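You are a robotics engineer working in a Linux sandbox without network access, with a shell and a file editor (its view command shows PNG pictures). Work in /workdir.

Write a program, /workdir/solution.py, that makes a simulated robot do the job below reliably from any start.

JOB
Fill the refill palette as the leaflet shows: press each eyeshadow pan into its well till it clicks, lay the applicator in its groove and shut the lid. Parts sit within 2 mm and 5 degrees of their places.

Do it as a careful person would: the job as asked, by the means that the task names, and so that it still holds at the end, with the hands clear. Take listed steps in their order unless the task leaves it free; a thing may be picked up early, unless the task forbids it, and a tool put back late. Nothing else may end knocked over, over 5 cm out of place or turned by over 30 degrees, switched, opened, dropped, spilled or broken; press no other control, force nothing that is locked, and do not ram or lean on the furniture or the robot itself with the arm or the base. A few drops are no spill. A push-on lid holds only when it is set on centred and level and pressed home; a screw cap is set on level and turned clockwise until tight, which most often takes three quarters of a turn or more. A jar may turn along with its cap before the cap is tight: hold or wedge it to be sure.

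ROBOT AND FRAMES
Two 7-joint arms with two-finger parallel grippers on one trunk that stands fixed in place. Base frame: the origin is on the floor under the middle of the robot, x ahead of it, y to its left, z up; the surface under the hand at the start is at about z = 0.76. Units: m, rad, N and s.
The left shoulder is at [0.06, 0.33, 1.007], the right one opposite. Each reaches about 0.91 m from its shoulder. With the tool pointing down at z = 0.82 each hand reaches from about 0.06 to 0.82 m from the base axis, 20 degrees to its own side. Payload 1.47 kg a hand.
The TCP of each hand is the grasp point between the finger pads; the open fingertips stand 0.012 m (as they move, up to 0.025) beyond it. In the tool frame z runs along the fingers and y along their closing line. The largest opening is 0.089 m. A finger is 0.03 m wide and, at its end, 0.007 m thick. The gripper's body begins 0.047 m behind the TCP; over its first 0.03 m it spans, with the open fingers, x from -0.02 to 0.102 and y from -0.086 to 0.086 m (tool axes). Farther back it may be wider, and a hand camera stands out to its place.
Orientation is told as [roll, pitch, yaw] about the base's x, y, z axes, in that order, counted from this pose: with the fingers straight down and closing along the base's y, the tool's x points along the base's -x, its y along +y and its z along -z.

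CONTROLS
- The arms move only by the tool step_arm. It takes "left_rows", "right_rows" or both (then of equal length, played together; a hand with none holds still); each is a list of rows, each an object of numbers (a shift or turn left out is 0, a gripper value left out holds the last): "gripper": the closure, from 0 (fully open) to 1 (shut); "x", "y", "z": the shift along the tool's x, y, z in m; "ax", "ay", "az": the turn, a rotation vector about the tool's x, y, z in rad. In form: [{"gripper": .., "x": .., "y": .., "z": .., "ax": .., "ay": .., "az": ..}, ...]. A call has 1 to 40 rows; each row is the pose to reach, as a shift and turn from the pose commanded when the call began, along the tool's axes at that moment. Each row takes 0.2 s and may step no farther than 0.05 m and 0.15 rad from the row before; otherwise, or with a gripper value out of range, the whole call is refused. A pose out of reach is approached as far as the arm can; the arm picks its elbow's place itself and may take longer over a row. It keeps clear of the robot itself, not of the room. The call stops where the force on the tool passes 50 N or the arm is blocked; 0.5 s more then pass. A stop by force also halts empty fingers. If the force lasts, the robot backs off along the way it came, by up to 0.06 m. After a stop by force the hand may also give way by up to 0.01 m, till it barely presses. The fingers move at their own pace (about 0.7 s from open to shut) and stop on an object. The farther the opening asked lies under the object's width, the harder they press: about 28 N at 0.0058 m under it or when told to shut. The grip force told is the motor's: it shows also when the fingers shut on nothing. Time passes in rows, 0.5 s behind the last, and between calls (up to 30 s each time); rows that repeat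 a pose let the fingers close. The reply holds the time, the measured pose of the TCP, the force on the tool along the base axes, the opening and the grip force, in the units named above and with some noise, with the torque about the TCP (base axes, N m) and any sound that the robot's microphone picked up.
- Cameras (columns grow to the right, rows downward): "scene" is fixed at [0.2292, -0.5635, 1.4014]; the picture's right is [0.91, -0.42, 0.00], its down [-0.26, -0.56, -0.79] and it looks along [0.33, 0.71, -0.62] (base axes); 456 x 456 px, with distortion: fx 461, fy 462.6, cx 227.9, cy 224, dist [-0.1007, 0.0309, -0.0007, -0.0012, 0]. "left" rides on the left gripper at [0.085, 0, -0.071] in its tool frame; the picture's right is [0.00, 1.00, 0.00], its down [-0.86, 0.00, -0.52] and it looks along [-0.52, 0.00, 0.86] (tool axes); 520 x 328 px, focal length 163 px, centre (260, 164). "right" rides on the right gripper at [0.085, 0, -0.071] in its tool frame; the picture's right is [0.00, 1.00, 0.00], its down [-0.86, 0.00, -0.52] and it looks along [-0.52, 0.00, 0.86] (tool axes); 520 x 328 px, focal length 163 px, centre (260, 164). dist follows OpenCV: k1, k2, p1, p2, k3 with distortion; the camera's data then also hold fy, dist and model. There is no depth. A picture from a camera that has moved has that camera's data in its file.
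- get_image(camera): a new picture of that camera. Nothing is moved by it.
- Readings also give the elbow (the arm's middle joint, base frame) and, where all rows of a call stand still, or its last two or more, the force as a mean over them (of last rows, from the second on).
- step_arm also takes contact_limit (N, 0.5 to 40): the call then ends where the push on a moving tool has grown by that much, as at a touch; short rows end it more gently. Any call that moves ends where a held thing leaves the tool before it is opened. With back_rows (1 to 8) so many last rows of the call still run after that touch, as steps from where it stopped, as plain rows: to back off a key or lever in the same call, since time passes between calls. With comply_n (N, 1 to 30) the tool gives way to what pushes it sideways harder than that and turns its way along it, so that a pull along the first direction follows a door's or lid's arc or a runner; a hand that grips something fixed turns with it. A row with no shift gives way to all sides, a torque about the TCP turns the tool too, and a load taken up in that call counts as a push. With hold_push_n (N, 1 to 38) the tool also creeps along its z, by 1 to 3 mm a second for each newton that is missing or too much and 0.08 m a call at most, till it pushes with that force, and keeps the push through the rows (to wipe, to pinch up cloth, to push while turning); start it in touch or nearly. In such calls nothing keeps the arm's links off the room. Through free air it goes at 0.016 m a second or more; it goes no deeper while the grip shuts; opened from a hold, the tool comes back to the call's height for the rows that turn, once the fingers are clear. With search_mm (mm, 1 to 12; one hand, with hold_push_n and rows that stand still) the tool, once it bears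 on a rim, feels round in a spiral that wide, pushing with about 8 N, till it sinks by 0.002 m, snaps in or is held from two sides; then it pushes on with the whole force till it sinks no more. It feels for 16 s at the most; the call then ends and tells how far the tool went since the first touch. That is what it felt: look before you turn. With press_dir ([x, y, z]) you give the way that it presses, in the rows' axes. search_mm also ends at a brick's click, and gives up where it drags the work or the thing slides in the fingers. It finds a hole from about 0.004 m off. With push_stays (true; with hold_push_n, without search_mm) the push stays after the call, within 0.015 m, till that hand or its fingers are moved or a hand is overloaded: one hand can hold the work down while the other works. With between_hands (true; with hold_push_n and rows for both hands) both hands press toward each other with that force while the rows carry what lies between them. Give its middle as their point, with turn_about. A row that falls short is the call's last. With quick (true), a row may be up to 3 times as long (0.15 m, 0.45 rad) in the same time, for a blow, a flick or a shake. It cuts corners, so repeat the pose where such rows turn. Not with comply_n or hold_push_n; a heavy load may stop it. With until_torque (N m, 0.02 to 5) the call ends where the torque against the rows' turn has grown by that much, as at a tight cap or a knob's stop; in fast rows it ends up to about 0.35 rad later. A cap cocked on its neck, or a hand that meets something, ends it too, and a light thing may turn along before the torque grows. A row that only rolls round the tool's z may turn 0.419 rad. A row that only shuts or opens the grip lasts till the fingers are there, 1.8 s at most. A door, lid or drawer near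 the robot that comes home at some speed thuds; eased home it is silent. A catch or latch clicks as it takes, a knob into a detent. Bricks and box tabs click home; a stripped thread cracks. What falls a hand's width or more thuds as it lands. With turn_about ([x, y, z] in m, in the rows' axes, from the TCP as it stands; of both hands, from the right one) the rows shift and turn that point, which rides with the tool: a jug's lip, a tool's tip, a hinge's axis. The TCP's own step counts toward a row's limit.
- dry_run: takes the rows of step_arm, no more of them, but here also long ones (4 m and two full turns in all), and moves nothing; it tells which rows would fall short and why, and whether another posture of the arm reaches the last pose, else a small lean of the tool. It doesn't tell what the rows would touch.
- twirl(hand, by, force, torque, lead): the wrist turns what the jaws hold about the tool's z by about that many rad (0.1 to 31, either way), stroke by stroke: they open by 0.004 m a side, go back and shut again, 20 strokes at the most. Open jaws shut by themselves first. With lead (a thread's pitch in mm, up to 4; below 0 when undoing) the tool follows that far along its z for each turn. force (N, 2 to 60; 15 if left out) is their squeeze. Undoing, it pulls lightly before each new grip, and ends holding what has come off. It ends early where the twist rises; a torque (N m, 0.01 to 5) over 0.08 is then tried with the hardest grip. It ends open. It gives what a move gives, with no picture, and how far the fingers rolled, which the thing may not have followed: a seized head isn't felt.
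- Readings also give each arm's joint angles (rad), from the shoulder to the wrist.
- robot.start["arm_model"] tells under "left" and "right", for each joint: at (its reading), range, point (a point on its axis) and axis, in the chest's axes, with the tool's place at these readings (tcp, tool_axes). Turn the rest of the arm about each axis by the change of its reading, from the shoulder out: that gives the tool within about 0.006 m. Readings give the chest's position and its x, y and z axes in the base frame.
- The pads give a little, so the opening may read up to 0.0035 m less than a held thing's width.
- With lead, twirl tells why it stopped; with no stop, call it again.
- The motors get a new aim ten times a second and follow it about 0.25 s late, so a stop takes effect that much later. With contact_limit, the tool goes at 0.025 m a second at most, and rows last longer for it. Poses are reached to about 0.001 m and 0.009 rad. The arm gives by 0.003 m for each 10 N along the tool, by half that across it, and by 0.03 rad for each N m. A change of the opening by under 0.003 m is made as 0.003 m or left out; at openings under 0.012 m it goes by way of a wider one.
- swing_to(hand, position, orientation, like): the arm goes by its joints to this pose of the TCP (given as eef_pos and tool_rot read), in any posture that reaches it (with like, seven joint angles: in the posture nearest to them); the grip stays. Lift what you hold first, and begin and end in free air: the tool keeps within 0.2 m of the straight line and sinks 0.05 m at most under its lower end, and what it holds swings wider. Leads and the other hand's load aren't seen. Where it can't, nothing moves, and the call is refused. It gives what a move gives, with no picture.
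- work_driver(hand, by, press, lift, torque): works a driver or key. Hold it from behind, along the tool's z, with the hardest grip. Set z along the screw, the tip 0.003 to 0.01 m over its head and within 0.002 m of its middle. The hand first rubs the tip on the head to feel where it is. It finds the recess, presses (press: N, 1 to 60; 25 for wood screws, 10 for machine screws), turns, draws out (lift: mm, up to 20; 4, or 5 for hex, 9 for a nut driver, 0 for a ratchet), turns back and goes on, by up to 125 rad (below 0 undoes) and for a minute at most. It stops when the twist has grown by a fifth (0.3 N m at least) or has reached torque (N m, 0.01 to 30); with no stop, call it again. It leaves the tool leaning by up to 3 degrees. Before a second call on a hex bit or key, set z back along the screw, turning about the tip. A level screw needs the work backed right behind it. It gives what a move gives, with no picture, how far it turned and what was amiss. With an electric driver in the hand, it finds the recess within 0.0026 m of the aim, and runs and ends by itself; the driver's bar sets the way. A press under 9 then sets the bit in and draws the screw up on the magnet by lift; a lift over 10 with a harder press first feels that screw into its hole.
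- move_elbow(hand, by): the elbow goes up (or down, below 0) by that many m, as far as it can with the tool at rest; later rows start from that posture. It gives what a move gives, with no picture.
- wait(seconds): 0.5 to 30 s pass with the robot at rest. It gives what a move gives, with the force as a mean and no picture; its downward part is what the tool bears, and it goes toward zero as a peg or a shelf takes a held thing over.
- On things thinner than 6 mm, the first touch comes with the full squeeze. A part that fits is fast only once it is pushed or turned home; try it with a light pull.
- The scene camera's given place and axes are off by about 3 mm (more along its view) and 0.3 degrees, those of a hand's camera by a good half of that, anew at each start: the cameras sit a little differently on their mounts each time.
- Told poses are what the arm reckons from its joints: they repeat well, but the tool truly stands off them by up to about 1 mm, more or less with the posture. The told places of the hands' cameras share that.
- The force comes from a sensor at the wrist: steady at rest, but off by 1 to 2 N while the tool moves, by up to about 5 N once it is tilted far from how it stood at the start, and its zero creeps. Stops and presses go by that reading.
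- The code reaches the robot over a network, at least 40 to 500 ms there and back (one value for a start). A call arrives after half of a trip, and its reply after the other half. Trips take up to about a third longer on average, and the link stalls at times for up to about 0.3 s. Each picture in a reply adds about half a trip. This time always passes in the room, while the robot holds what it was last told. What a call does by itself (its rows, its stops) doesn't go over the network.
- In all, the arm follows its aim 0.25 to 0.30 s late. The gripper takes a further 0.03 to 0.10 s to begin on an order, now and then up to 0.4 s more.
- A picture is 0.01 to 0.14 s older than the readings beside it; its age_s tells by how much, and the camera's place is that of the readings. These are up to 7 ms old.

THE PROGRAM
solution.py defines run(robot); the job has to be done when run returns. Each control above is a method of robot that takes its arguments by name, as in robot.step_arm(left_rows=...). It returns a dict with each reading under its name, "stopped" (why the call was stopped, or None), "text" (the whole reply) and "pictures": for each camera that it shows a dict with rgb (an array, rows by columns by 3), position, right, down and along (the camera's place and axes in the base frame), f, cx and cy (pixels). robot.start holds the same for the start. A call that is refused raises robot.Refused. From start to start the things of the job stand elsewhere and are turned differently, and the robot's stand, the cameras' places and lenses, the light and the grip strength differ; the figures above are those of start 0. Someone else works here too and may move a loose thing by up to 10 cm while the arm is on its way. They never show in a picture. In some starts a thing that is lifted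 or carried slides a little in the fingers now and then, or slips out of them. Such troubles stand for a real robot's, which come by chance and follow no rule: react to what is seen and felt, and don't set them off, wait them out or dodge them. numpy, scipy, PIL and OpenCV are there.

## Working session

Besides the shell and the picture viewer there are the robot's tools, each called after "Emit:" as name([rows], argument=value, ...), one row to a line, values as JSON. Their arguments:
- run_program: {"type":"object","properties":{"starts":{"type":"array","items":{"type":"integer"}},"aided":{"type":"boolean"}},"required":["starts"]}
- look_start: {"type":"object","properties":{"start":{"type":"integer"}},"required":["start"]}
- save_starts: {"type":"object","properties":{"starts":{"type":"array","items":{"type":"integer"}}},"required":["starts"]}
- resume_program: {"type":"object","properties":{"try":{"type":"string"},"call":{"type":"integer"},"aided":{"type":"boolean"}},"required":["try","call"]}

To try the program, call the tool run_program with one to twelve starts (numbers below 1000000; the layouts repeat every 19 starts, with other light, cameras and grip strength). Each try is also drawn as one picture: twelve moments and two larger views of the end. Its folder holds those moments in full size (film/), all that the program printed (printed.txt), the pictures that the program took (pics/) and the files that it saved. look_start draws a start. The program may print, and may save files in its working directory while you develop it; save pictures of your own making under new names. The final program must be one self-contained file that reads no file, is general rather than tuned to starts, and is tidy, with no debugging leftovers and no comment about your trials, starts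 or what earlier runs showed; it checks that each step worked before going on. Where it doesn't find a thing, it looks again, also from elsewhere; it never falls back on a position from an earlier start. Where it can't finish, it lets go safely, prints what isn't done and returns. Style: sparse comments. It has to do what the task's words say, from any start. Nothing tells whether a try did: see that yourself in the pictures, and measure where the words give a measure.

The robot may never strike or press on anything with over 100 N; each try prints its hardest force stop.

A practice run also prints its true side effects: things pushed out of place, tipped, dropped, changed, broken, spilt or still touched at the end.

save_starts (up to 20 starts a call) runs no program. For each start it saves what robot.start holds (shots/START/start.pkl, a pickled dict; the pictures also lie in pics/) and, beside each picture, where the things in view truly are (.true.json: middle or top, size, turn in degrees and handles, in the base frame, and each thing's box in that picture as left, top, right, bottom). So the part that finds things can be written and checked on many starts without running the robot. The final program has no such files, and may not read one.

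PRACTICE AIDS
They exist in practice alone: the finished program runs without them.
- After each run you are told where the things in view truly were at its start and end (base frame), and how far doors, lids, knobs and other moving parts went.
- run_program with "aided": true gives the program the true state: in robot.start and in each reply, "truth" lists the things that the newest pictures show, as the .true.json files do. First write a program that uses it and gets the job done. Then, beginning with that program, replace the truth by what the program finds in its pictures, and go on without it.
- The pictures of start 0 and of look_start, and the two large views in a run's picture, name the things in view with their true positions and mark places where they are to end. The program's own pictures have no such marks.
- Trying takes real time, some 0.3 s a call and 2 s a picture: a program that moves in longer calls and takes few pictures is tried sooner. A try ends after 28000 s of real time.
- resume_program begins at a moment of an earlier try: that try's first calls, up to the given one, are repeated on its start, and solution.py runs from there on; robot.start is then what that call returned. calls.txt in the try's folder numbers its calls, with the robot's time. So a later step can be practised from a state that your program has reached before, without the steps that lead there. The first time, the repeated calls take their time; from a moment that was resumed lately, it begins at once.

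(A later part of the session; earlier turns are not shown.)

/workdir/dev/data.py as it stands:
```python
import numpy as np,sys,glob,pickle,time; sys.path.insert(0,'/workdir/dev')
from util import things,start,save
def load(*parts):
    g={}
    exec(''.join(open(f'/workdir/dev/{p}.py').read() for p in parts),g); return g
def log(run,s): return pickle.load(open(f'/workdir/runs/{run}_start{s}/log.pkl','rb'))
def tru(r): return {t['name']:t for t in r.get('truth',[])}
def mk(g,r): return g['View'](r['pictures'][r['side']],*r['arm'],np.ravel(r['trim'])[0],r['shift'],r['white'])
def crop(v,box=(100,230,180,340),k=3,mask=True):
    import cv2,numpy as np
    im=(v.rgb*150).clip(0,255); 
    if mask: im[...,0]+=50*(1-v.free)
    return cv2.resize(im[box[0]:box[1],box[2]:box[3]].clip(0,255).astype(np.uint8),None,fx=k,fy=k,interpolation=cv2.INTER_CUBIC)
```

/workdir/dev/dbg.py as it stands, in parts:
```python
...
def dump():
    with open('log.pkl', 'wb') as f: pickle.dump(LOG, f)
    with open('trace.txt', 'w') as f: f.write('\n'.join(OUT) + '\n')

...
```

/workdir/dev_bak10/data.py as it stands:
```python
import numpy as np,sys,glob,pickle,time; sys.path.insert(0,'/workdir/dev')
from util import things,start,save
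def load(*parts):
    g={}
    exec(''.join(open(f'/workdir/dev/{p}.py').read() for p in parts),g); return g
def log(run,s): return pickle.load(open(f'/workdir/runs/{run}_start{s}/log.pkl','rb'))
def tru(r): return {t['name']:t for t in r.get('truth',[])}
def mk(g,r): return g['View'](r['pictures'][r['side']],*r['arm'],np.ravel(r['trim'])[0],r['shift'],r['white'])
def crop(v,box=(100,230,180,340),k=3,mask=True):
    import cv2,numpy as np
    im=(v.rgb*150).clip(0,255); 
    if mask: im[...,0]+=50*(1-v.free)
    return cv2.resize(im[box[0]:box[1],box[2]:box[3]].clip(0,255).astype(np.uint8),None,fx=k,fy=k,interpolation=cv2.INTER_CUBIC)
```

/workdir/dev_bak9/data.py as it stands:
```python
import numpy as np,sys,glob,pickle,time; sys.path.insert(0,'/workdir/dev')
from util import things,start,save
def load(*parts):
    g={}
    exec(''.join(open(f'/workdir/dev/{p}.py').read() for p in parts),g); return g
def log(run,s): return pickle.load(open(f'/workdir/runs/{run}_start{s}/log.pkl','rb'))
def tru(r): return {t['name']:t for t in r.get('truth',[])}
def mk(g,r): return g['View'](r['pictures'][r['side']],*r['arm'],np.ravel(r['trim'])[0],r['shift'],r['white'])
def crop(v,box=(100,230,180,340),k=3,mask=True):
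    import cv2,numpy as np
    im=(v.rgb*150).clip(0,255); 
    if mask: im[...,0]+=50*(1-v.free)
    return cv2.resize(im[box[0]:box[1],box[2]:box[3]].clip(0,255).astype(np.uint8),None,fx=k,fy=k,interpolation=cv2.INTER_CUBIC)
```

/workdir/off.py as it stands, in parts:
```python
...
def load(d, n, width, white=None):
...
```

```bash
cd /workdir && sed -n 272,445p dev/job.py
```

```text
        """Draws the palette nearer if the hands cannot reach the places still to fill."""
        work = [(self.owner(n), n, 0.) for n in self.things if n != name and n in WELLS] + [(hand, name, lean)]
        if not self.workable((0, 0), work[-1:] if self.filled else work):
            shift = next((s for s in np.arange(.01, .25, .01) if self.workable((-s, 0), work)), .1)
            self.slide(np.array([-shift - .01, 0]))

    def slide_back(self):
        """Returns the palette toward where it lay, as far as its groove stays within reach."""
        work, away = [(self.owner('applicator'), 'applicator', 0.)], np.linalg.norm(self.drawn)
        for way in np.arange(away - .025, .01, -.005):
            if self.workable(-self.drawn / away * (way + .008), work):
                return self.slide(-self.drawn / away * way)

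    def uncover(self, name):
        """Slides the palette off a thing that lies under its open lid; tells whether there was need to."""
        def room(shift, points):
            return box_distance(local(self.palette + [*shift, 0], points), -PALETTE, PALETTE + [0, LID_OVERHANG]).min()

        def trouble(shift):
            return (np.linalg.norm(shift) + np.linalg.norm(self.drawn + shift) + .5 * shift[0]
                    + 5 * max(.07 - room(shift, self.stock), .03 - room(shift, edges), 0))

        thing, back = self.things[name], turn(self.palette[2])[:, 1]
        if (thing - self.palette)[:2] @ back < PALETTE[1] or room((0, 0), thing) > .03:
            return False
        foot, axes = self.leaflet
        edges = foot + np.outer(np.linspace(-.5, .5, 40) * LEAFLET_WIDTH, axes[:, 0])
        edges = np.vstack([edges[:, :2], lattice([foot[0] - TABLE_DEPTH], np.arange(-.5, .5, .01))[0]])
        shifts = lattice(*[np.linspace(-.1, .1, 21)] * 2).reshape(-1, 2)
        self.slide(min((shift for shift in shifts if room(shift, thing) > .04 and shift @ back < 0), key=trouble))
        return True

    def slide(self, shift):
        """Takes the palette by the wall in front of its groove and slides it."""
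        note('SLIDE', shift * 1000)  #dbg
        depth, opening, tried = TOP - .0035, .0135, []
        goal, self.drawn = self.palette[:2] + shift, self.drawn + shift

        def trouble(hand, xy, yaw):
            ends = [self.spot(xy, depth, yaw, palette=np.r_[end, self.palette[2]]) for end in (self.palette[:2], goal)]
            return (abs(xy[0]) + .1 * tried.count(xy) + 20 * max(max(map(hand.stretch, ends)) - .61, 0)
                    + (max(abs(hand.twist(pose)) for pose in ends) > 2.95)
                    + 20 * max(.025 - self.gaps(hand, ends, opening, lid=False).min(), 0))

        for _ in range(4):
            hand, xy, yaw = min(((hand, (x, -.0522), yaw) for hand in self.hands for x in (-.035, 0, .035)
                                 for yaw in (0, np.pi)), key=lambda hold: trouble(*hold))
            tried.append(xy)
            self.hover(hand, lambda: self.spot(xy, TOP + .025, yaw), opening)
            hand.move(hand.near(self.spot(xy, TOP + .011, yaw)), step=.01)
            if hand.touch(depth) < depth + .0015:
                hand.still(1, 0)
                if abs(hand.width - .0085) < .003:
                    start = hand.pose
                    hand.move(start + [*goal - self.palette[:2], 0, 0, 0], step=.008, contact_limit=10)
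                    self.palette = self.palette + [*(hand.pose - start)[:2], 0]
                hand.let_go()
            hand.rise(TOP + .025)
            if self.see_palette(hand, hand.look('slid')) and apart(self.palette, goal) < .01:
                return
        raise Unfinished('the palette could not be slid')

    # Picking

    def holds(self, hand, name, z, oblong):
        """Fingertip poses round a thing: upright as far as the arm allows, or leaning to get a stray pan out."""
        pose, pan = self.things[name], name in WELLS
        stray = pan and name not in self.tops
        for yaw in pose[2] + np.add.outer(np.arange(0, 4, 1 + oblong) * np.pi / 2, (0, -.09, .09)).ravel():
            for leans in [np.arange(7 if pan else 1) * .04] + [(-.3,), (-.55,), (-.8,)] * stray:
                goals = [np.r_[pose[:2], z + .008 * abs(lean), yaw, lean] for lean in leans]
                yield from [goal for goal in goals if hand.stretch(goal) < REACH][:1]
        # By the hinge the lid may leave room only for a grip along the rows.
        xy = local(self.palette, pose)
        goal = self.spot((xy[0], min(xy[1], .035)), z, np.pi / 2)
        if stray and (abs(xy) < PALETTE).all() and hand.stretch(goal) < REACH:
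            yield goal

    def grasp(self, name, z, oblong):
        """The best hand, fingertip pose and opening to take a thing."""
        openings = [.046] * (name not in self.tops) + [.038, .0325] if name in WELLS else [.024, .014]
        options = []
        for hand in self.hands:
            for goal in self.holds(hand, name, z, oblong):
                gap = self.gaps(hand, between([goal, at_height(goal, HIGH)], .02), openings[0]).min()
                twist, yaw = hand.twist(goal), goal[3]
                askew = wrap(yaw - self.things[name][2], np.pi / 2)
                cost = (60 * max(.025 - gap, 0) + 4 * abs(goal[4]) + 3 * abs(askew)
                        + (abs(twist) > 3) + 15 * max(hand.stretch(goal) - .62, 0) + (hand is not self.owner(name))
                        + .05 * abs(twist - hand.twist(self.seat(hand, name, TOP)))
                        + 2 * (goal[4] >= 0 and len(self.blocked) > 1))
                span = 2 * half_size(name)[1] * (np.cos(askew) + abs(np.sin(askew)))
                for extra, opening in zip((0, .3, .6), [w for w in openings if gap > .002 and w > span + .002]):
                    extra += 300 * np.clip(.002 - self.finger_room(name, goal, opening), 0, .005)
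                    extra += sum(abs(wrap(a - yaw, np.pi if w else 2 * np.pi)) < .3
                                 for a, w in self.blocked if w in (opening, None))
                    options.append((-cost - extra, hand, goal, opening))
        if not options:
            raise Astray
        return best_of(options)[1:]

    def approach(self, name):
        """Measures the thing from just above it; gives the hand, its grasp and opening if it lies as expected."""
        top = self.tops.get(name, usual_top(name) + .004)
        hand, goal, opening = self.grasp(name, top - .006, name not in WELLS)
        if name in self.tops:
            self.make_room(hand, name, goal[4])
        arrived = self.travel(hand, at_height(goal, top + .033), opening)
        pose = self.locate(hand.look('above ' + name), name, self.things[name], top, .05)
        if pose is None or not arrived:
            self.blocked.append((goal[3], None))
        if pose is None:
            if self.fallen:
                # Glare on a pan that lies face down hides its colour.
                self.rimless = -np.inf
            if len(self.blocked) > 1:
                raise Astray
            return self.search(name)
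        self.things[name] = pose
        askew = wrap(pose[2] - goal[3], np.pi / 2 if name in WELLS else np.pi)
        if apart(pose, goal) > .015:
            self.tops.pop(name, None)
        elif arrived and abs(askew) < .25:
            goal[:2] = pose[:2]
            if abs(hand.twist(goal + [0, 0, 0, askew, 0])) < 3:
                goal[3] += askew
            return hand, hand.near(goal), opening

    def grip(self, hand, name, goal, opening, top):
        """Takes the thing; gives where the middle of its top lies from the fingertips, in tool axes."""
        half, measured = half_size(name), self.tops.pop(name, None)
        hand.move(at_height(goal, top + .007 + .015 * abs(goal[4])), step=.01)
        if hand.touch(goal[2]) < top - .0038 + .008 * abs(goal[4]):
            hand.still(1, 0)
            # A low grip that is too wide has caught a tray's rim as well.
            if -.003 < hand.width - 2 * half[1] < (.0018 if measured or top < SEATED - .001 else .013):
                hand.look('gripped ' + name)  #dbg
                held = (np.r_[self.things[name][:2], top] - hand.pose[:3]) @ hand.R * [1, 0, 1]
                note('  HELD', name, held * 1000)  #dbg
                hand.load = held + block(np.zeros(3), 0, half, TIP, TIP + min(2 * half[1], PAN_HEIGHT))
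                self.lifted.add(name)
                self.heard.clear()
                return held
            hand.still(3, opening)
        note('  MISSED', name, round((top - hand.pose[2]) * 1000, 1), goal[4])  #dbg
        self.blocked.append((goal[3], opening if goal[4] >= 0 else None))
        hand.rise(top + .02)

    # Things that have been moved or have fallen

    def feel(self, hand, goal):
        """How high the thing lies, by a light touch."""
        self.travel(hand, at_height(goal, CLEAR + .005), 0)
        top = hand.touch(TABLE + .003) + .0005 - .015 * np.sin(abs(goal[4]))
        note('  FELT', 'it', round(top * 1000, 1))  #dbg
        hand.rise(hand.pose[2] + .01)
        xy = local(self.palette, goal)
        floor = TOP if (abs(xy) < PALETTE).all() else TRAY
        if any(apart(xy, WELLS[colour]) < .024 for colour in self.filled):
            floor = SEATED
        if not floor + .0022 < top < CLEAR:
            raise Astray
        return top

    def roll(self, hand, name, goal):
        """Rolls the applicator sideways under a fingertip, away from what keeps the fingers from taking it."""
        way = np.r_[turn(goal[3])[:, 1], 0, 0, 0] * (-1) ** len(self.blocked)
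        way = max(way, -way, key=lambda side: min(self.finger_room(name, goal + .008 * side, .014), .005))
        hand.move(at_height(goal + .002 * way, hand.pose[2]), width=0)
        hand.still(3, 0)
        z = hand.touch(TABLE + .003)
        hand.move(at_height(goal + .018 * way, z - .0003), step=.002, contact_limit=5)
        note('  ROLL', way[:2], round(z * 1000, 1))  #dbg
        hand.rise(CLEAR)
```

```bash
cd /workdir && ls runs | tail -8; grep -n "" runs/058_start6013/printed.txt | sed -n '/== applicator/,$p' | cut -c1-170 | head -90
```

```text
056_start4025
057_start5003
058_start6001
058_start6004
058_start6005
058_start6006
058_start6009
058_start6013
```

```bash
cd /workdir && ls runs/058_start6013; tail -70 runs/058_start6013/printed.txt | cut -c1-200; tail -150 runs/058_start6013/calls.txt | cut -c1-120 | head -100
```

```text
calls.txt
film
film.png
log.pkl
pics
printed.txt
solution.py
trace.txt
Traceback (most recent call last):
  File "solution.py", line 1237, in fill
    if self.attempt(name):
       ~~~~~~~~~~~~^^^^^^
  File "solution.py", line 1214, in attempt
    over = self.approach(name)
  File "solution.py", line 981, in approach
    hand, goal, opening = self.grasp(name, top - .006, name not in WELLS)
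                          ~~~~~~~~~~^^^^^^^^^^^^^^^^^^^^^^^^^^^^^^^^^^^^^
  File "solution.py", line 975, in grasp
    raise Astray
<run_path>.Astray

During handling of the above exception, another exception occurred:

Traceback (most recent call last):
  File "solution.py", line 1330, in run
    job.work()
    ~~~~~~~~^^
  File "solution.py", line 1310, in work
    self.fill('applicator')
    ~~~~~~~~~^^^^^^^^^^^^^^
  File "solution.py", line 1251, in fill
    if not (self.fallen and self.uncover(name)):
                            ~~~~~~~~~~~~^^^^^^
  File "solution.py", line 906, in uncover
    self.slide(min((shift for shift in shifts if room(shift, thing) > .04 and shift @ back < 0), key=trouble))
    ~~~~~~~~~~^^^^^^^^^^^^^^^^^^^^^^^^^^^^^^^^^^^^^^^^^^^^^^^^^^^^^^^^^^^^^^^^^^^^^^^^^^^^^^^^^^^^^^^^^^^^^^^^
  File "solution.py", line 937, in slide
    raise Unfinished('the palette could not be slid')
<run_path>.Unfinished: the palette could not be slid
Stopped: the palette could not be slid. Not done: applicator, lid.
386 907.1 s get_image
387 911.4 s step_arm
388 915.0 s step_arm
389 916.2 s step_arm
390 917.3 s step_arm
391 917.4 s get_image
392 919.1 s step_arm
393 920.7 s step_arm
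394 921.7 s step_arm
395 921.8 s get_image
396 927.3 s step_arm
397 927.4 s get_image
398 929.7 s step_arm
399 931.3 s step_arm
400 934.0 s step_arm
401 935.5 s step_arm
402 936.9 s step_arm
403 937.0 s get_image
404 942.8 s step_arm
405 942.9 s get_image
406 944.8 s step_arm
407 946.4 s step_arm
408 947.4 s step_arm
409 949.2 s step_arm
410 950.4 s step_arm
411 951.8 s step_arm
412 951.9 s get_image
413 957.4 s step_arm
414 957.5 s get_image
415 959.2 s step_arm
416 960.8 s step_arm
417 962.0 s step_arm
418 962.1 s get_image
419 966.3 s step_arm
420 970.9 s step_arm
421 975.1 s step_arm
422 980.4 s step_arm
423 985.4 s step_arm
424 985.5 s get_image
425 991.5 s step_arm
426 991.6 s get_image
427 993.1 s step_arm
428 996.2 s step_arm
429 997.4 s step_arm
430 1001.9 s step_arm
431 1005.1 s step_arm
432 1005.2 s get_image
433 1011.8 s step_arm
434 1011.9 s get_image
435 1018.7 s step_arm
436 1018.8 s get_image
437 1025.8 s step_arm
438 1025.9 s get_image
439 1033.9 s step_arm
440 1038.0 s step_arm
441 1038.1 s get_image
442 1039.6 s step_arm
443 1042.7 s step_arm
444 1043.9 s step_arm
445 1048.3 s step_arm
446 1051.6 s step_arm
447 1051.7 s get_image
448 1057.8 s step_arm
449 1057.9 s get_image
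450 1064.5 s step_arm
451 1064.6 s get_image
452 1071.9 s step_arm
453 1072.0 s get_image
454 1080.7 s step_arm
455 1084.5 s step_arm
456 1084.6 s get_image
457 1087.1 s step_arm
458 1087.2 s get_image
459 1096.2 s step_arm
460 1099.7 s step_arm
461 1099.8 s get_image
462 1106.4 s step_arm
463 1106.5 s get_image
464 1115.5 s step_arm
465 1120.3 s step_arm
466 1120.4 s get_image
467 1126.8 s step_arm
468 1128.6 s step_arm
469 1128.7 s get_image
470 1137.5 s step_arm
471 1139.1 s swing_to
472 1142.7 s step_arm
473 1142.8 s get_image
474 1150.0 s step_arm
475 1150.0 s get_image
476 1159.4 s step_arm
477 1162.8 s step_arm
478 1162.9 s get_image
479 1169.6 s step_arm
480 1169.7 s get_image
481 1178.3 s step_arm
482 1181.7 s step_arm
483 1181.8 s get_image
484 1190.7 s step_arm
485 1194.7 s step_arm
```

```bash
cd /workdir && grep -n "== applicator" -A75 runs/058_start6013/trace.txt | cut -c1-170 | head -120; sed -n 360,392p runs/058_start6013/calls.txt
```

```text
644:== applicator
645-    l t957.4 n20 [620.  277.  811.9] y-284.1 l-0.2 j[-0.1  0.5  0.3]1.62 f[ 0.2 -0.4 -0.4] w24.1  
646-  look 94 above applicator side 1.0
647-  found applicator [619.5 274.9  74.9] err [ 0.5  0.9 -0.1] 0.62
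648-    l t959.2 n4 [620.  275.3 787. ] y-284.9 l0.1 j[-0.1  0.5  0.3]1.62 f[ 0.2 -0.1 -0.4] w24.1  
649-    l t960.8 n5 [620.  275.6 773.4] y-284.9 l0.1 j[-0.1  0.5  0.3]1.61 f[ 0.4 -0.4 -0.5] w24.1 {'contact_limit': 3} 
650-    l t962.0 n1 [620.  275.6 773.6] y-284.9 l0.2 j[-0.1  0.5  0.3]1.61 f[ 0.3 -0.4 -0.2] w8.7  
651-  look 95 gripped applicator side 1.0
652-  HELD applicator [ 0.7  0.  -6.2]
653-  ROUTE 0.8 2
654-  MISHAP 32 36
655-    l t966.3 n15 [373.5 193.  801.2] y-362.2 l-0.6 j[-0.1 -0.2  0.5]2.90 f[ 0.2 -0.2 -0.5] w8.7  
656-    l t970.9 n20 [568.  -17.4 795.9] y-362.2 l0.2 j[0.2 0.7 0.5]2.34 f[ 0.2 -0.4 -0.3] w16.8  
657-  LOST applicator
658-    l t975.1 n18 [378.1 420.3 948.2] y-276.1 l-0.2 j[-0.4 -0.5  0.1]2.03 f[ 0.3 -0.4 -0.6] w16.8  
659-    r t980.4 n23 [ 468.  -208.7  938.6] y-147.1 l3.3 j[ 0.2 -0.1  0.1]-0.28 f[ 0.3  0.1 -0.5] w49.9  
660-    r t985.4 n22 [547.8 -17.6 930.6] y0.1 l5.9 j[0.3 0.3 0.3]-2.44 f[ 0.1  0.5 -0.5] w49.9  
661-  look 96 search applicator side 2.2
662-  TRUTH eyeshadow applicator [0.619, 0.274, 0.775] -> [0.547, -0.006, 0.775] 180.0 0 
663-  found applicator [546.5  -0.4   0. ] err [-0.5  5.6  0. ] 0.5086979
664-    r t991.5 n4 [546.2  -1.  817. ] y-0.0 l0.1 j[0.3 0.5 0.3]-2.42 f[ 0.3  0.4 -0.5] w24.1  
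665-  look 97 above applicator side 2.2
666-  found applicator [543.7   3.7   9.4] err [-3.3  9.7  9.4] 0.47
667-    r t993.1 n3 [543.8   4.1 820.1] y8.9 l-0.1 j[0.3 0.5 0.3]-2.56 f[ 0.   0.  -0.7] w0.0  
668-    r t996.2 n16 [544.3   3.7 780.1] y9.4 l-0.1 j[0.3 0.6 0.3]-2.55 f[0.1 0.  0.1] w0.0 {'contact_limit': 3} stopped in row 12 (right hand): the force on the tool cha
669-  FELT it 780.6
670-    r t997.4 n3 [543.7   3.7 789.5] y9.4 l-0.1 j[0.3 0.6 0.3]-2.56 f[ 0.2  0.3 -0.4] w0.0  
671-  DUD applicator
672-    r t1001.9 n19 [ 378.6 -419.1  951.6] y-76.8 l0.0 j[-0.2 -0.5 -0.1]-2.05 f[ 0.4  0.4 -0.4] w0.0  
673-    l t1005.1 n13 [523.1   2.5 929.3] y-360.2 l5.7 j[0.1 0.3 0.6]2.33 f[ 0.6 -0.5 -0.4] w49.9  
674-  look 98 search applicator side 1.0
675-    l t1011.8 n3 [600.7   1.5 930.1] y-359.9 l6.0 j[0.1 0.6 0.6]2.36 f[ 0.4 -0.1 -0.1] w49.9  
676-  look 99 search applicator side 0.9
677-    l t1018.7 n5 [479.6   0.6 930.4] y-359.8 l5.6 j[0.1 0.2 0.7]2.30 f[ 0.7 -0.2 -0.3] w49.9  
678-  look 100 search applicator side 1.0
679-    l t1025.8 n7 [679.9  -1.9 930.4] y-360.0 l5.6 j[0.3 0.9 0.5]2.48 f[ 0.6  0.  -0.3] w49.9  
680-  look 101 search applicator side 0.9
681-  found applicator [550.5  -4.    0. ] err [3.5 2.  0. ] 0.29230392
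682-    l t1033.9 n14 [381.2 421.5 948.6] y-274.6 l-0.0 j[-0.4 -0.5  0.1]1.99 f[ 0.4 -0.1 -0.4] w49.9  
683-    r t1038.0 n17 [550.8  -3.3 816.4] y0.1 l0.1 j[0.3 0.6 0.3]-2.42 f[ 0.1  0.  -0.5] w24.1  
684-  look 102 above applicator side 2.2
685-  found applicator [543.8   3.4   9. ] err [-3.2  9.4  9. ] 0.46
686-    r t1039.6 n3 [543.9   3.2 820.6] y9.0 l0.2 j[0.3 0.5 0.4]-2.55 f[ 0.2  0.  -0.6] w0.0  
687-    r t1042.7 n16 [544.3   3.1 780.4] y9.0 l0.2 j[0.3 0.6 0.3]-2.53 f[ 0.3 -0.1  0.3] w0.0 {'contact_limit': 3} stopped in row 12 (right hand): the force on the tool 
688-  FELT it 780.9
689-    r t1043.9 n3 [544.    2.9 789.7] y9.0 l0.2 j[0.3 0.6 0.3]-2.53 f[ 0.   0.4 -0.7] w0.0  
690-  DUD applicator
691-    r t1048.3 n19 [ 379.9 -419.5  949.8] y-77.2 l-0.2 j[-0.2 -0.5 -0. ]-2.06 f[ 0.3  0.3 -0.7] w0.0  
692-    l t1051.6 n13 [523.3   2.7 929.7] y-360.1 l5.9 j[0.1 0.3 0.6]2.33 f[ 0.3  0.1 -0.5] w49.9  
693-  look 103 search applicator side 0.9
694-    l t1057.8 n3 [600.4   0.4 929.5] y-360.2 l5.5 j[0.1 0.6 0.6]2.38 f[ 0.3 -0.5 -0.4] w49.9  
695-  look 104 search applicator side 0.9
696-    l t1064.5 n5 [480.1  -0.1 929.9] y-359.6 l5.7 j[0.1 0.2 0.7]2.30 f[ 0.3  0.  -0.1] w49.9  
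697-  look 105 search applicator side 0.9
698-    l t1071.9 n6 [679.7  -1.2 929.4] y-360.0 l5.7 j[0.3 0.9 0.5]2.48 f[ 0.5 -0.4 -0.5] w49.9  
699-  look 106 search applicator side 0.9
700-  found applicator [614.8 -87.5 168. ] err [ 67.8 -80.5 -12. ] 0.29296094
701-    l t1080.7 n14 [380.8 421.5 949.5] y-274.2 l-0.2 j[-0.4 -0.5  0.1]1.98 f[ 0.6 -0.4 -0.2] w49.9  
702-    r t1084.5 n16 [614.3 -87.6 816.5] y-11.9 l-0.2 j[0.2 0.6 0.3]-2.40 f[ 0.   0.2 -0.5] w24.1  
703-  look 107 above applicator side 2.2
704-  found applicator [661.1 -92.2 168.8] err [114.1 -85.2 -11.3] 0.21
705-    r t1087.1 n7 [594.6 -88.  930. ] y-0.0 l6.2 j[0.1 0.3 0.3]-2.58 f[ 0.1  0.2 -0.5] w49.9  
706-  look 108 search applicator side 2.2
707-    r t1096.2 n14 [ 380.5 -419.9  949.4] y-85.9 l-0.2 j[-0.3 -0.5 -0. ]-1.91 f[ 0.1  0.1 -0.7] w49.9  
708-    l t1099.7 n14 [601.   -0.1 930.3] y-359.9 l5.7 j[0.2 0.6 0.6]2.37 f[ 0.4 -0.2 -0.3] w49.9  
709-  look 109 search applicator side 0.9
710-    l t1106.4 n3 [680.1  -0.3 929.7] y-360.2 l5.9 j[0.3 0.9 0.5]2.48 f[ 0.3  0.  -0.5] w49.9  
711-  look 110 search applicator side 0.9
712-  found applicator [618.9 -87.  164. ] err [ 71.9 -80.  -16. ] 0.3199977
713-    l t1115.5 n14 [378.  419.1 950.1] y-274.1 l0.1 j[-0.4 -0.5  0.1]1.98 f[ 0.3 -0.2 -0.3] w49.9  
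714-    r t1120.3 n21 [618.5 -86.3 817.6] y-196.0 l0.2 j[0.1 0.6 0.4]0.84 f[-0.1  0.  -0.5] w24.1  
715-  look 111 above applicator side 2.2
716-  found applicator [ 686.6 -101.3  174.5] err [139.6 -94.3  -5.5] 0.16
717-  DUD applicator
718-    r t1126.8 n27 [602.2 -87.6 926.9] y-34.8 l4.8 j[-0.2  0.5  0.9]-1.78 f[ 0.1 -0.1 -0.3] w49.9  
719-    r t1128.6 n6 [598.5 -87.2 929.4] y-0.3 l5.7 j[-0.4  0.6  1. ]-2.35 f[ 0.1  0.1 -0.6] w49.9  
360 852.8 s step_arm
361 853.9 s step_arm
362 854.0 s get_image
363 855.7 s step_arm
364 857.3 s step_arm
365 858.3 s step_arm
366 858.4 s get_image
367 866.4 s step_arm
368 866.5 s get_image
369 868.9 s step_arm
370 870.5 s step_arm
371 873.1 s step_arm
372 874.3 s step_arm
373 875.7 s step_arm
374 875.8 s get_image
375 881.6 s step_arm
376 881.7 s get_image
377 883.6 s step_arm
378 885.2 s step_arm
379 886.3 s step_arm
380 886.4 s get_image
381 889.2 s step_arm
382 895.4 s step_arm
383 896.5 s step_arm
384 896.5 s get_image
385 907.0 s step_arm
386 907.1 s get_image
387 911.4 s step_arm
388 915.0 s step_arm
389 916.2 s step_arm
390 917.3 s step_arm
391 917.4 s get_image
392 919.1 s step_arm
```

```bash
cd /workdir && cat pics2.py | head -30; python pics2.py '058*6013:96:98'; sed -n '/^def match_applicator/,/^def fit_applicator/p' dev/find.py; sed -n '/^def fit_applicator/,/^def /p' dev/find.py
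```

```text
import sys,glob,cv2,numpy as np,os
ims=[]
for a in sys.argv[1:]:
    d,lo,hi=a.split(':')
    for f in sorted(glob.glob(glob.glob('runs/'+d)[0]+'/pics/*.png')):
        n=int(os.path.basename(f).split('_')[0])
        if int(lo)<=n<=int(hi):
            im=cv2.imread(f)[30:280,130:390].copy(); cv2.putText(im,f'{d[-4:]} {n} '+f.split('_')[-1][0],(3,14),0,.5,(0,0,255),1); ims.append(im)
print(len(ims))
while len(ims)%6: ims.append(ims[0]*0)
cv2.imwrite('v/a.png',np.vstack([np.hstack(ims[i:i+6]) for i in range(0,len(ims),6)]))
1
def match_applicator(view, centre, radius, z, weigh):
    """The score and flat pose of the likeliest lone, thin black handle with two light tips near centre."""
    cells = lattice(*[np.arange(-radius - .06, radius + .06, .0015)] * 2)
    value = view.rgb.max(2)
    shade = value + 4 * (view.rgb[..., 0] - view.rgb[..., 1] - .02).clip(0, .06)
    best = []
    for yaw in np.radians(np.arange(0, 180, 4)):
        points = place(np.r_[centre, yaw], cells, z)
        gray, seen = view.warp(value, points)
        handle = cv2.dilate(cv2.blur(np.where(seen, view.warp(shade, points)[0], .3), (3, 9)), np.ones((37, 1)))
        gray[~seen] = .7
        black = (gray < .22).astype(np.float32)
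        clutter = (37 * cv2.blur(black, (37, 91)) - 9 * cv2.blur(black, (9, 91))) / 28
        beside = cv2.erode(cv2.blur(gray, (3, 25)), np.ones((23, 1)))
        beside = np.minimum(np.roll(beside, 7, 1), np.roll(beside, -7, 1))
        spot = cv2.blur(gray, (3, 5))
        tips = np.minimum(np.roll(spot, 30, 0), np.roll(spot, -30, 0))
        score = np.sqrt((1 - (handle + .1) / (beside + .1)).clip(0) * (1 - (handle + .1) / (tips + .1)).clip(0))
        score *= cv2.blur(seen.astype(np.float32), (1, 51)) / (1 + (12 * clutter) ** 2)
        score *= weigh(points, 'applicator') * (np.linalg.norm(cells, axis=2) < radius)
        k = np.unravel_index(score.argmax(), score.shape)
        best.append((score[k], np.r_[points[k][:2], yaw]))
    return best_of(best)


def fit_applicator(view, pose, z):
def fit_applicator(view, pose, z):
    """The flat pose that puts both of the handle's ends where black gives way to a light tip."""
    step = .00025
    points = place(pose, lattice(np.arange(-280, 281) * step, np.arange(-44, 45) * step), z + .0028)
    gray, seen = view.warp(view.gray, points)
    across = gaussian_filter1d(np.log(gray + .15), 10, axis=1)
    rise = sum(sigma * gaussian_filter1d(across, sigma, axis=0, order=1) for sigma in (4, 12))
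    rise *= cv2.erode(seen.astype(np.uint8), np.ones((25, 9)))
    half = round(HANDLE_HALF / step)
    aside = abs(np.arange(-44, 45)) * 1e-4
    ahead, behind = rise[200 + half:361 + half] - aside, -rise[200 - half:361 - half] - aside
    i = (ahead.max(1) + behind.max(1)).argmax()
    a, b = points[200 + i + half, ahead[i].argmax()], points[200 + i - half, behind[i].argmax()]
    return np.r_[(a + b)[:2] / 2, np.arctan2(*(a - b)[1::-1])]


def finger_offset(view):
```

View /workdir/v/a.png

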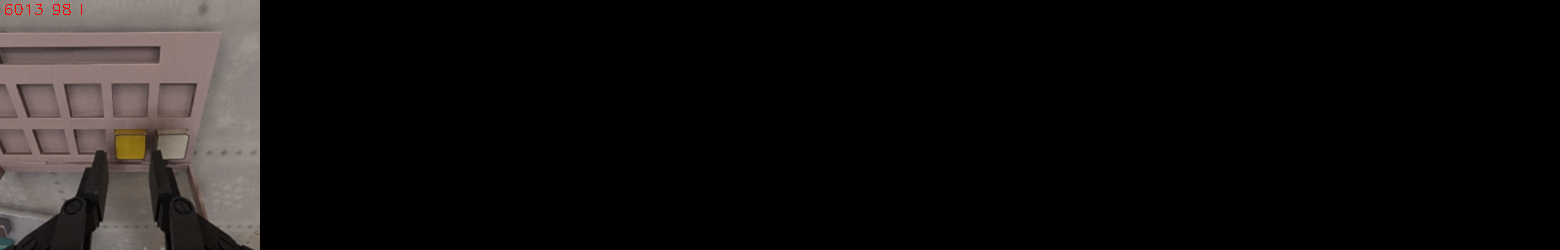

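```bash
cd /workdir && ls runs/058_start6013/pics | grep -E "^42[3-9]|^44[0-2]" ; python - <<'E'
import cv2,glob,numpy as np
fs=[f for f in sorted(glob.glob('runs/058_start6013/pics/*.png')) if f.split('/')[-1][:3] in('424','426')]
ims=[cv2.resize(cv2.imread(f)[20:260,120:400],None,fx=2.7,fy=2.7,interpolation=cv2.INTER_CUBIC) for f in fs]
cv2.imwrite('v/a.png',np.hstack(ims))
E
```

```text
424_left.json
424_left.png
426_left.json
426_left.png
442_left.json
442_left.png
```

View /workdir/v/a.png

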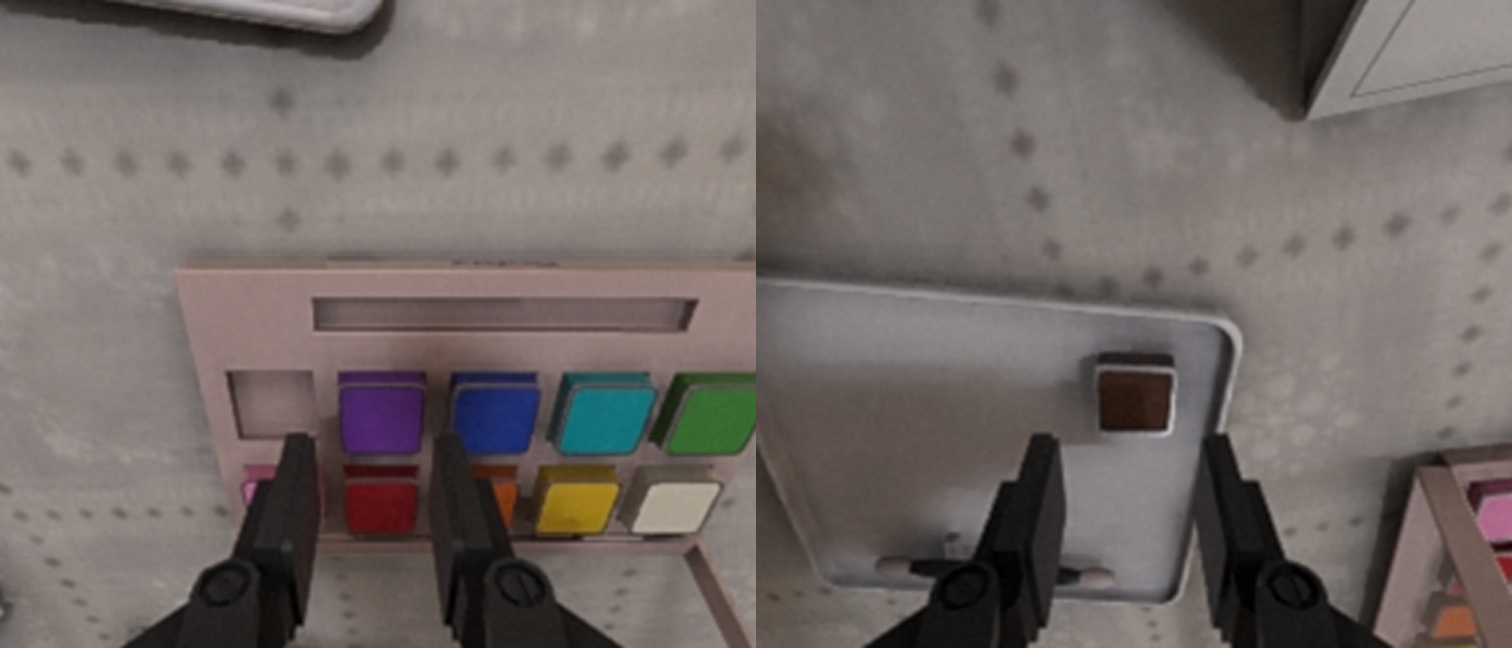

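```bash
cd /workdir && cat dev/dbg.py | head -60; ls runs/058_start6013/pics | grep png | sed -n 97,104p
```

```text
import pickle, traceback
LOG, TRUE, OUT = [], {}, []
np.set_printoptions(precision=1, suppress=True, linewidth=200)
def note(*a): OUT.append(' '.join(map(str, a)))
def trace(h, n, how):
    r = h.reply
    extra = [l for l in r['text'].split('\n') if not l.startswith(('left_', 'right_', 'chest', 'clock', 'right joints', 'left joints'))]
    note(f"    {h.side[0]} t{r['clock']} n{n} {h.pose[:3]*1000} y{np.degrees(h.pose[3]):.1f} l{np.degrees(h.pose[4]):.1f} j{h.joints[[0,1,2]]}{-h.sign*h.joints[6]:.2f} f{h.force} w{h.width*1000:.1f}", how or '', ' | '.join(extra)[:260])
def keep(tag, h, r, view):
    r = dict(r); r.update(arm=(h.p, h.R, h.width), side=h.side, trim=h.lift, shift=view.side, white=view.white, filled=list(JOB[0].filled), pal=JOB[0].palette, load=h.load, leaflet=JOB[0].leaflet)
    LOG.append((tag, r)); note(f'  look {len(LOG)-1} {tag} side {view.side*1000:.1f}')
    for t in r.get('truth', []):
        n = t['name']
        if 'centre' not in t or not ('eyeshadow' in n or 'refill' in n): continue
        o = TRUE.get(n)
        if n.split()[0] in JOB[0].filled and o and abs(o['centre'][2] - t['centre'][2]) < .002: o = None
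        if o and (np.linalg.norm(np.subtract(o['centre'], t['centre'])) > .004 or o.get('now') != t.get('now')) and (h.load is None or np.linalg.norm(t['centre'] - h.pose[:3]) > .02) and np.linalg.norm(np.subtract(o['centre'], t['centre'])[:2]) + abs(o['centre'][2] - t['centre'][2]) * (o['centre'][2] < .785) + ('lid' in n) > .004: note('  TRUTH', n, o['centre'], '->', t['centre'], t.get('yaw'), t.get('tilt'), t.get('now', ''))
        TRUE[n] = t
def error(name, pose, *more):
    t = TRUE.get({'palette': 'refill palette', 'applicator': 'eyeshadow applicator'}.get(name, name + ' eyeshadow pan'))
    per = {'palette': 360, 'applicator': 180}.get(name, 90)
    note('  found', name, pose * [1000, 1000, 57.3], 'err', t and np.r_[(pose[:2] - t['centre'][:2]) * 1000, wrap(np.degrees(pose[2]) - t['yaw'], per)], *more)
def seat(name):
    t, p = TRUE.get('eyeshadow applicator' if name == 'applicator' else name + ' eyeshadow pan'), TRUE.get('refill palette')
    if t and p: note('  SEAT', name, (local(np.r_[p['centre'][:2], np.radians(p['yaw'])], t['centre']) - WELLS.get(name, GROOVE)) * 1000, t['centre'][2], t.get('tilt'))
JOB = []
def dump():
    with open('log.pkl', 'wb') as f: pickle.dump(LOG, f)
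    with open('trace.txt', 'w') as f: f.write('\n'.join(OUT) + '\n')

def inhand(hand, name, held):
    t = truth_of(name)
    if t: note('  INHAND', name, ((t['centre'] - hand.pose[:3]) @ hand.R - held - [0, 0, .0065 if name in WELLS else .0044]) * 1000, 'tilt', t.get('tilt'))
def truth_of(name): return TRUE.get({'palette': 'refill palette', 'applicator': 'eyeshadow applicator'}.get(name, name + ' eyeshadow pan'))
463_left.png
465_left.png
469_left.png
476_right.png
478_right.png
484_left.png
486_left.png
489_left.png
```

```bash
cd /workdir && python - <<'E'
import cv2,pickle,numpy as np
L=pickle.load(open('runs/058_start6013/log.pkl','rb'))
ims=[]
for k in (96,97):
    r=L[k][1]; im=r['pictures'][r['side']]['rgb'][...,::-1]
    ims.append(cv2.resize(im[20:260,120:400],None,fx=2.7,fy=2.7,interpolation=cv2.INTER_CUBIC))
cv2.imwrite('v/a.png',np.hstack(ims))
E
grep -n " 98[05]\.\| 97[05]\." runs/058_start6013/calls.txt
```

```text
420:420 970.9 s step_arm
421:421 975.1 s step_arm
422:422 980.4 s step_arm
423:423 985.4 s step_arm
424:424 985.5 s get_image
```

View /workdir/v/a.png

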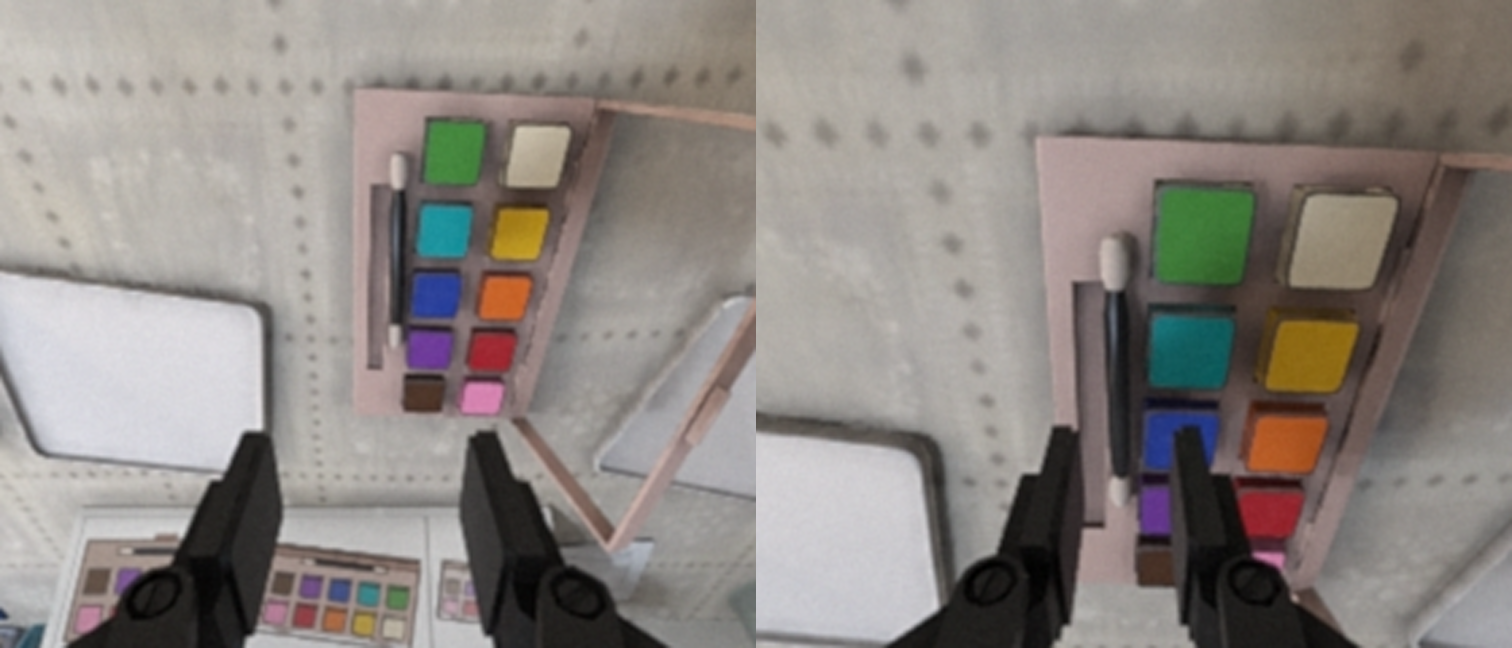

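```bash
cd /workdir && sed -n 1,75p dev/view.py; ls *.py | tr '\n' ' '; grep -l fit_applicator *.py
```

```text
class View:
    """A hand camera's picture, white-balanced, with the hand itself masked out."""

    def __init__(self, picture, p, R, width, lift=0., side=0., white=None):
        self.R = Rotation.from_matrix(np.c_[picture['right'], picture['down'], picture['along']]).as_matrix()
        self.told = np.array(picture['position'])
        self.p = self.told + side * self.R[:, 0] + [0, 0, lift]
        self.f, self.centre = picture['f'], np.array([picture['cx'], picture['cy']]) - .5
        self.tool, self.side = (p, R, width), side
        rgb = picture['rgb'].astype(np.float32)
        self.white = np.median(rgb[:len(rgb) // 2:4, ::4].reshape(-1, 3), 0).clip(1) if white is None else white
        self.rgb = rgb / self.white
        self.gray = self.rgb.mean(2)
        self.free = np.ones(rgb.shape[:2], np.float32)
        self.free[int(.86 * len(rgb)):] = 0
        tip = fingertip(width)
        for sign in (-1, 1):
            for part in (((0, tip), (.007, tip), (.012, -.012), (-.001, -.03)),
                         ((.012, -.012), (.034, -.034), (.034, -.045), (-.003, -.045))):
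                corners = [(x, sign * (width / 2 + y), z) for y, z in part for x in (-.015, .016)]
                self.hide(p + np.array(corners) @ R.T)

    def hide(self, corners):
        hull = cv2.convexHull(self.pixels(corners).round().clip(-2000, 2000).astype(np.int32))
        cv2.fillConvexPoly(self.free, hull, 0)
        cv2.polylines(self.free, [hull], True, 0, 2)

    def pixels(self, points):
        d = (points - self.p) @ self.R
        return d[..., :2] / np.maximum(d[..., 2:], 1e-3) * self.f + self.centre

    def sample(self, image, uv):
        return cv2.remap(image, uv.astype(np.float32), None, cv2.INTER_LINEAR)

    def warp(self, image, points):
        uv = self.pixels(points)
        return self.sample(image, uv), self.sample(self.free, uv) > .99


def fingertip(width):
    return np.interp(width, [0, .015, .028, .045, .06, .089], [.0243, .025, .025, .0235, .021, .012])


def leaflet_axes(yaw):
    c, s = np.cos(LEAFLET_SLOPE), np.sin(LEAFLET_SLOPE)
    return Rotation.from_euler('z', yaw).as_matrix() @ np.array([[0, 1, 0], [c, 0, s], [s, 0, -c]]).T


def find_leaflet(pairs):
    """Sweeps a leaning plane through pairs of views; gives its score, the middle of its foot and its axes."""
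    step = .004
    across = np.arange(-.6, .6, step)
    sheet = lattice(across, np.arange(.01, LEAFLET_LENGTH, step))

    def match(x, yaw):
        axes = leaflet_axes(yaw)
        points = [x, 0, TABLE] + sheet @ axes[:, :2].T
        strips = 0
        for pair in pairs:
            (p, seen_p), (q, seen_q) = (view.warp(view.gray, points) for view in pair)
            p, q = (np.gradient(blur(image, 1), axis=0) for image in (p, q))
            alike = blur(p * q, 3) / np.sqrt((blur(p * p, 3) + 1e-4) * (blur(q * q, 3) + 1e-4))
            strips += ((alike - .6).clip(0) * seen_p * seen_q).sum(1)
        total = np.convolve(np.sqrt(strips), np.ones(int(LEAFLET_WIDTH / step)), 'same')
        middle = across[total >= .98 * total.max()].mean()
        return total.max(), x, yaw, [x, 0, TABLE] + middle * axes[:, 0], axes

    best = best_of(match(x, yaw) for x in np.arange(.55, 1, .008) for yaw in (-.1, -.05, 0, .05, .1))
    best = best_of(match(best[1] + dx, best[2] + da) for dx in np.arange(-2, 3) * .003 for da in (-.02, 0, .02))
    return best[0], best[3], best[4]
ed.py final_v1.py final_v2.py off.py pics.py pics2.py show.py solution.py t.py t1.py t10.py t11.py t12.py t13.py t14.py t15.py t16.py t17.py t18.py t19.py t2.py t20.py t21.py t22.py t23.py t24.py t25.py t26.py t27.py t28.py t29.py t3.py t30.py t31.py t4.py t40.py t41.py t42.py t43.py t5.py t6.py t7.py t8.py t9.py tab.py undef.py final_v1.py
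final_v2.py
solution.py
t14.py
t17.py
```

```bash
cd /workdir && cat t17.py; cat off.py; ls runs/*/log.pkl | wc -l; nproc
```

```text
import sys; sys.path.insert(0,'dev')
from data import *
G=load('head','view','find','hand')
globals().update({k:v for k,v in G.items() if not k.startswith('__') and k not in('log',)})
A=pickle.load(open('v/appl2.pkl','rb')); C=pickle.load(open('v/cands.pkl','rb'))
rows=[]
for n,((d,k,tag,lifted,t,r),(z,c)) in enumerate(zip(A,C)):
    v=mk(G,r); done=[]
    for s,p in sorted(c,key=lambda m:-m[0])[:12]:
        if s<.12: break
        q=fit_applicator(v,p,z)
        if any(apart(q,o)<.004 and abs(wrap(q[2]-o[2],np.pi))<.05 for o in done): continue
        done.append(q)
        e=local(q,t['centre']); da=abs(wrap(np.degrees(q[2])-t['yaw'],180))
        lab=1 if abs(e[0])<.014 and abs(e[1])<.014 and da<8 else 0 if np.hypot(*e)>.04 else -1
        if local(q,v.p)[0]<0: q[2]+=np.pi
        rgb,seen=v.warp(v.rgb,place(q,lattice(np.arange(-120,121)*.0005,np.arange(-28,29)*.0005),z+.002))
        rows.append((n,d,k,tag,s,lab,rgb,seen,np.linalg.norm(np.r_[q[:2],z]-v.p)))
pickle.dump(rows,open('v/strips.pkl','wb'))
def tile(R,name,n=26):
    ims=[]
    for r in R:
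        im=np.ascontiguousarray((r[6][::-1]*160).clip(0,255).astype(np.uint8)); im[...,0][~r[7][::-1]]=90
        cv2.putText(im,f'{r[1][1:3]}:{r[1][9:]}:{r[2]}',(0,8),0,.3,(0,255,255)); cv2.putText(im,f'{r[4]:.2f}',(0,236),0,.35,(0,255,255)); ims.append(im)
    while len(ims)%n: ims.append(ims[0]*0)
    save(name,np.vstack([np.hstack(ims[i:i+n]) for i in range(0,len(ims),n)]))
pos={}
for r in rows:
    if r[5]==1 and r[0] not in pos: pos[r[0]]=r
pos=sorted(pos.values(),key=lambda r:r[4]); neg=sorted([r for r in rows if r[5]==0],key=lambda r:-r[4])
print(len(pos),len(neg)); print(np.round([r[4] for r in pos][::6],2)); print(np.round([r[4] for r in neg][:200:8],2))
tile(pos[:52]+neg[:156:2],'a')
import json, glob, cv2, numpy as np
from solution import *
import solution as S
def load(d, n, width, white=None):
    f = glob.glob(f'runs/{d}/pics/{n:03d}_[lr]*.png')[0]
    j = json.load(open(f[:-3] + 'json'))
    j['rgb'] = cv2.imread(f)[..., ::-1].copy()
    C = np.c_[j['right'], j['down'], j['along']]
    T = np.array([[0, 1, 0], [-.856, 0, -.517], [-.517, 0, .856]]).T
    R = C @ T.T
    p = np.array(j['position']) - R @ [.085, 0, -.071]
    if 'f' not in j: j['f'] = j['fx']
    return View(j, p, R, width, white=white)
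def show(v, pose, filled=(), tag=''):
    im = (v.rgb * v.white).clip(0, 255).astype(np.uint8)[..., ::-1].copy()
    for u in v.pixels(place(pose, hollow_edges(filled)[:, :2], TOP)): cv2.circle(im, tuple(int(round(k)) for k in u), 0, (0, 255, 0))
    for u in v.pixels(place(pose, outline(np.zeros(2), PALETTE, TOP, (0, 0, 0))[:, :2], TOP)): cv2.circle(im, tuple(int(round(k)) for k in u), 0, (255, 0, 0))
    cv2.putText(im, tag, (3, 14), 0, .5, (0, 0, 255), 1)
    return im
144
2
```

```bash
cd /workdir && cat dev/data.py; cat > t44.py <<'E'
import sys; sys.path.insert(0,'dev')
from data import *
import glob
out=[]
for f in sorted(glob.glob('runs/*/log.pkl')):
    try: L=pickle.load(open(f,'rb'))
    except Exception as e: continue
    for k,(tag,r) in enumerate(L):
        if 'arm' not in r or r.get('load') is not None: continue
        if not (tag=='above applicator' or (tag=='hover' and len(r.get('filled',[]))==10)): continue
        t=[t for t in r.get('truth',[]) if t['name']=='eyeshadow applicator' and 'centre' in t]
        if not t: continue
        t=t[0]; p,R,w=r['arm']
        if np.linalg.norm(np.subtract(t['centre'],p)[:2])>.03 or p[2]>.86: continue
        r={a:b for a,b in r.items() if a in('pictures','arm','side','trim','shift','white','pal','filled')}
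        out.append((f.split('/')[1],k,tag,t,r))
print(len(out)); pickle.dump(out,open('v/appl3.pkl','wb'))
E
time python t44.py
```

```text
import numpy as np,sys,glob,pickle,time; sys.path.insert(0,'/workdir/dev')
from util import things,start,save
def load(*parts):
    g={}
    exec(''.join(open(f'/workdir/dev/{p}.py').read() for p in parts),g); return g
def log(run,s): return pickle.load(open(f'/workdir/runs/{run}_start{s}/log.pkl','rb'))
def tru(r): return {t['name']:t for t in r.get('truth',[])}
def mk(g,r): return g['View'](r['pictures'][r['side']],*r['arm'],np.ravel(r['trim'])[0],r['shift'],r['white'])
def crop(v,box=(100,230,180,340),k=3,mask=True):
    import cv2,numpy as np
    im=(v.rgb*150).clip(0,255); 
    if mask: im[...,0]+=50*(1-v.free)
    return cv2.resize(im[box[0]:box[1],box[2]:box[3]].clip(0,255).astype(np.uint8),None,fx=k,fy=k,interpolation=cv2.INTER_CUBIC)
166
real	0m5.934s
user	0m1.291s
sys	0m3.485s
```

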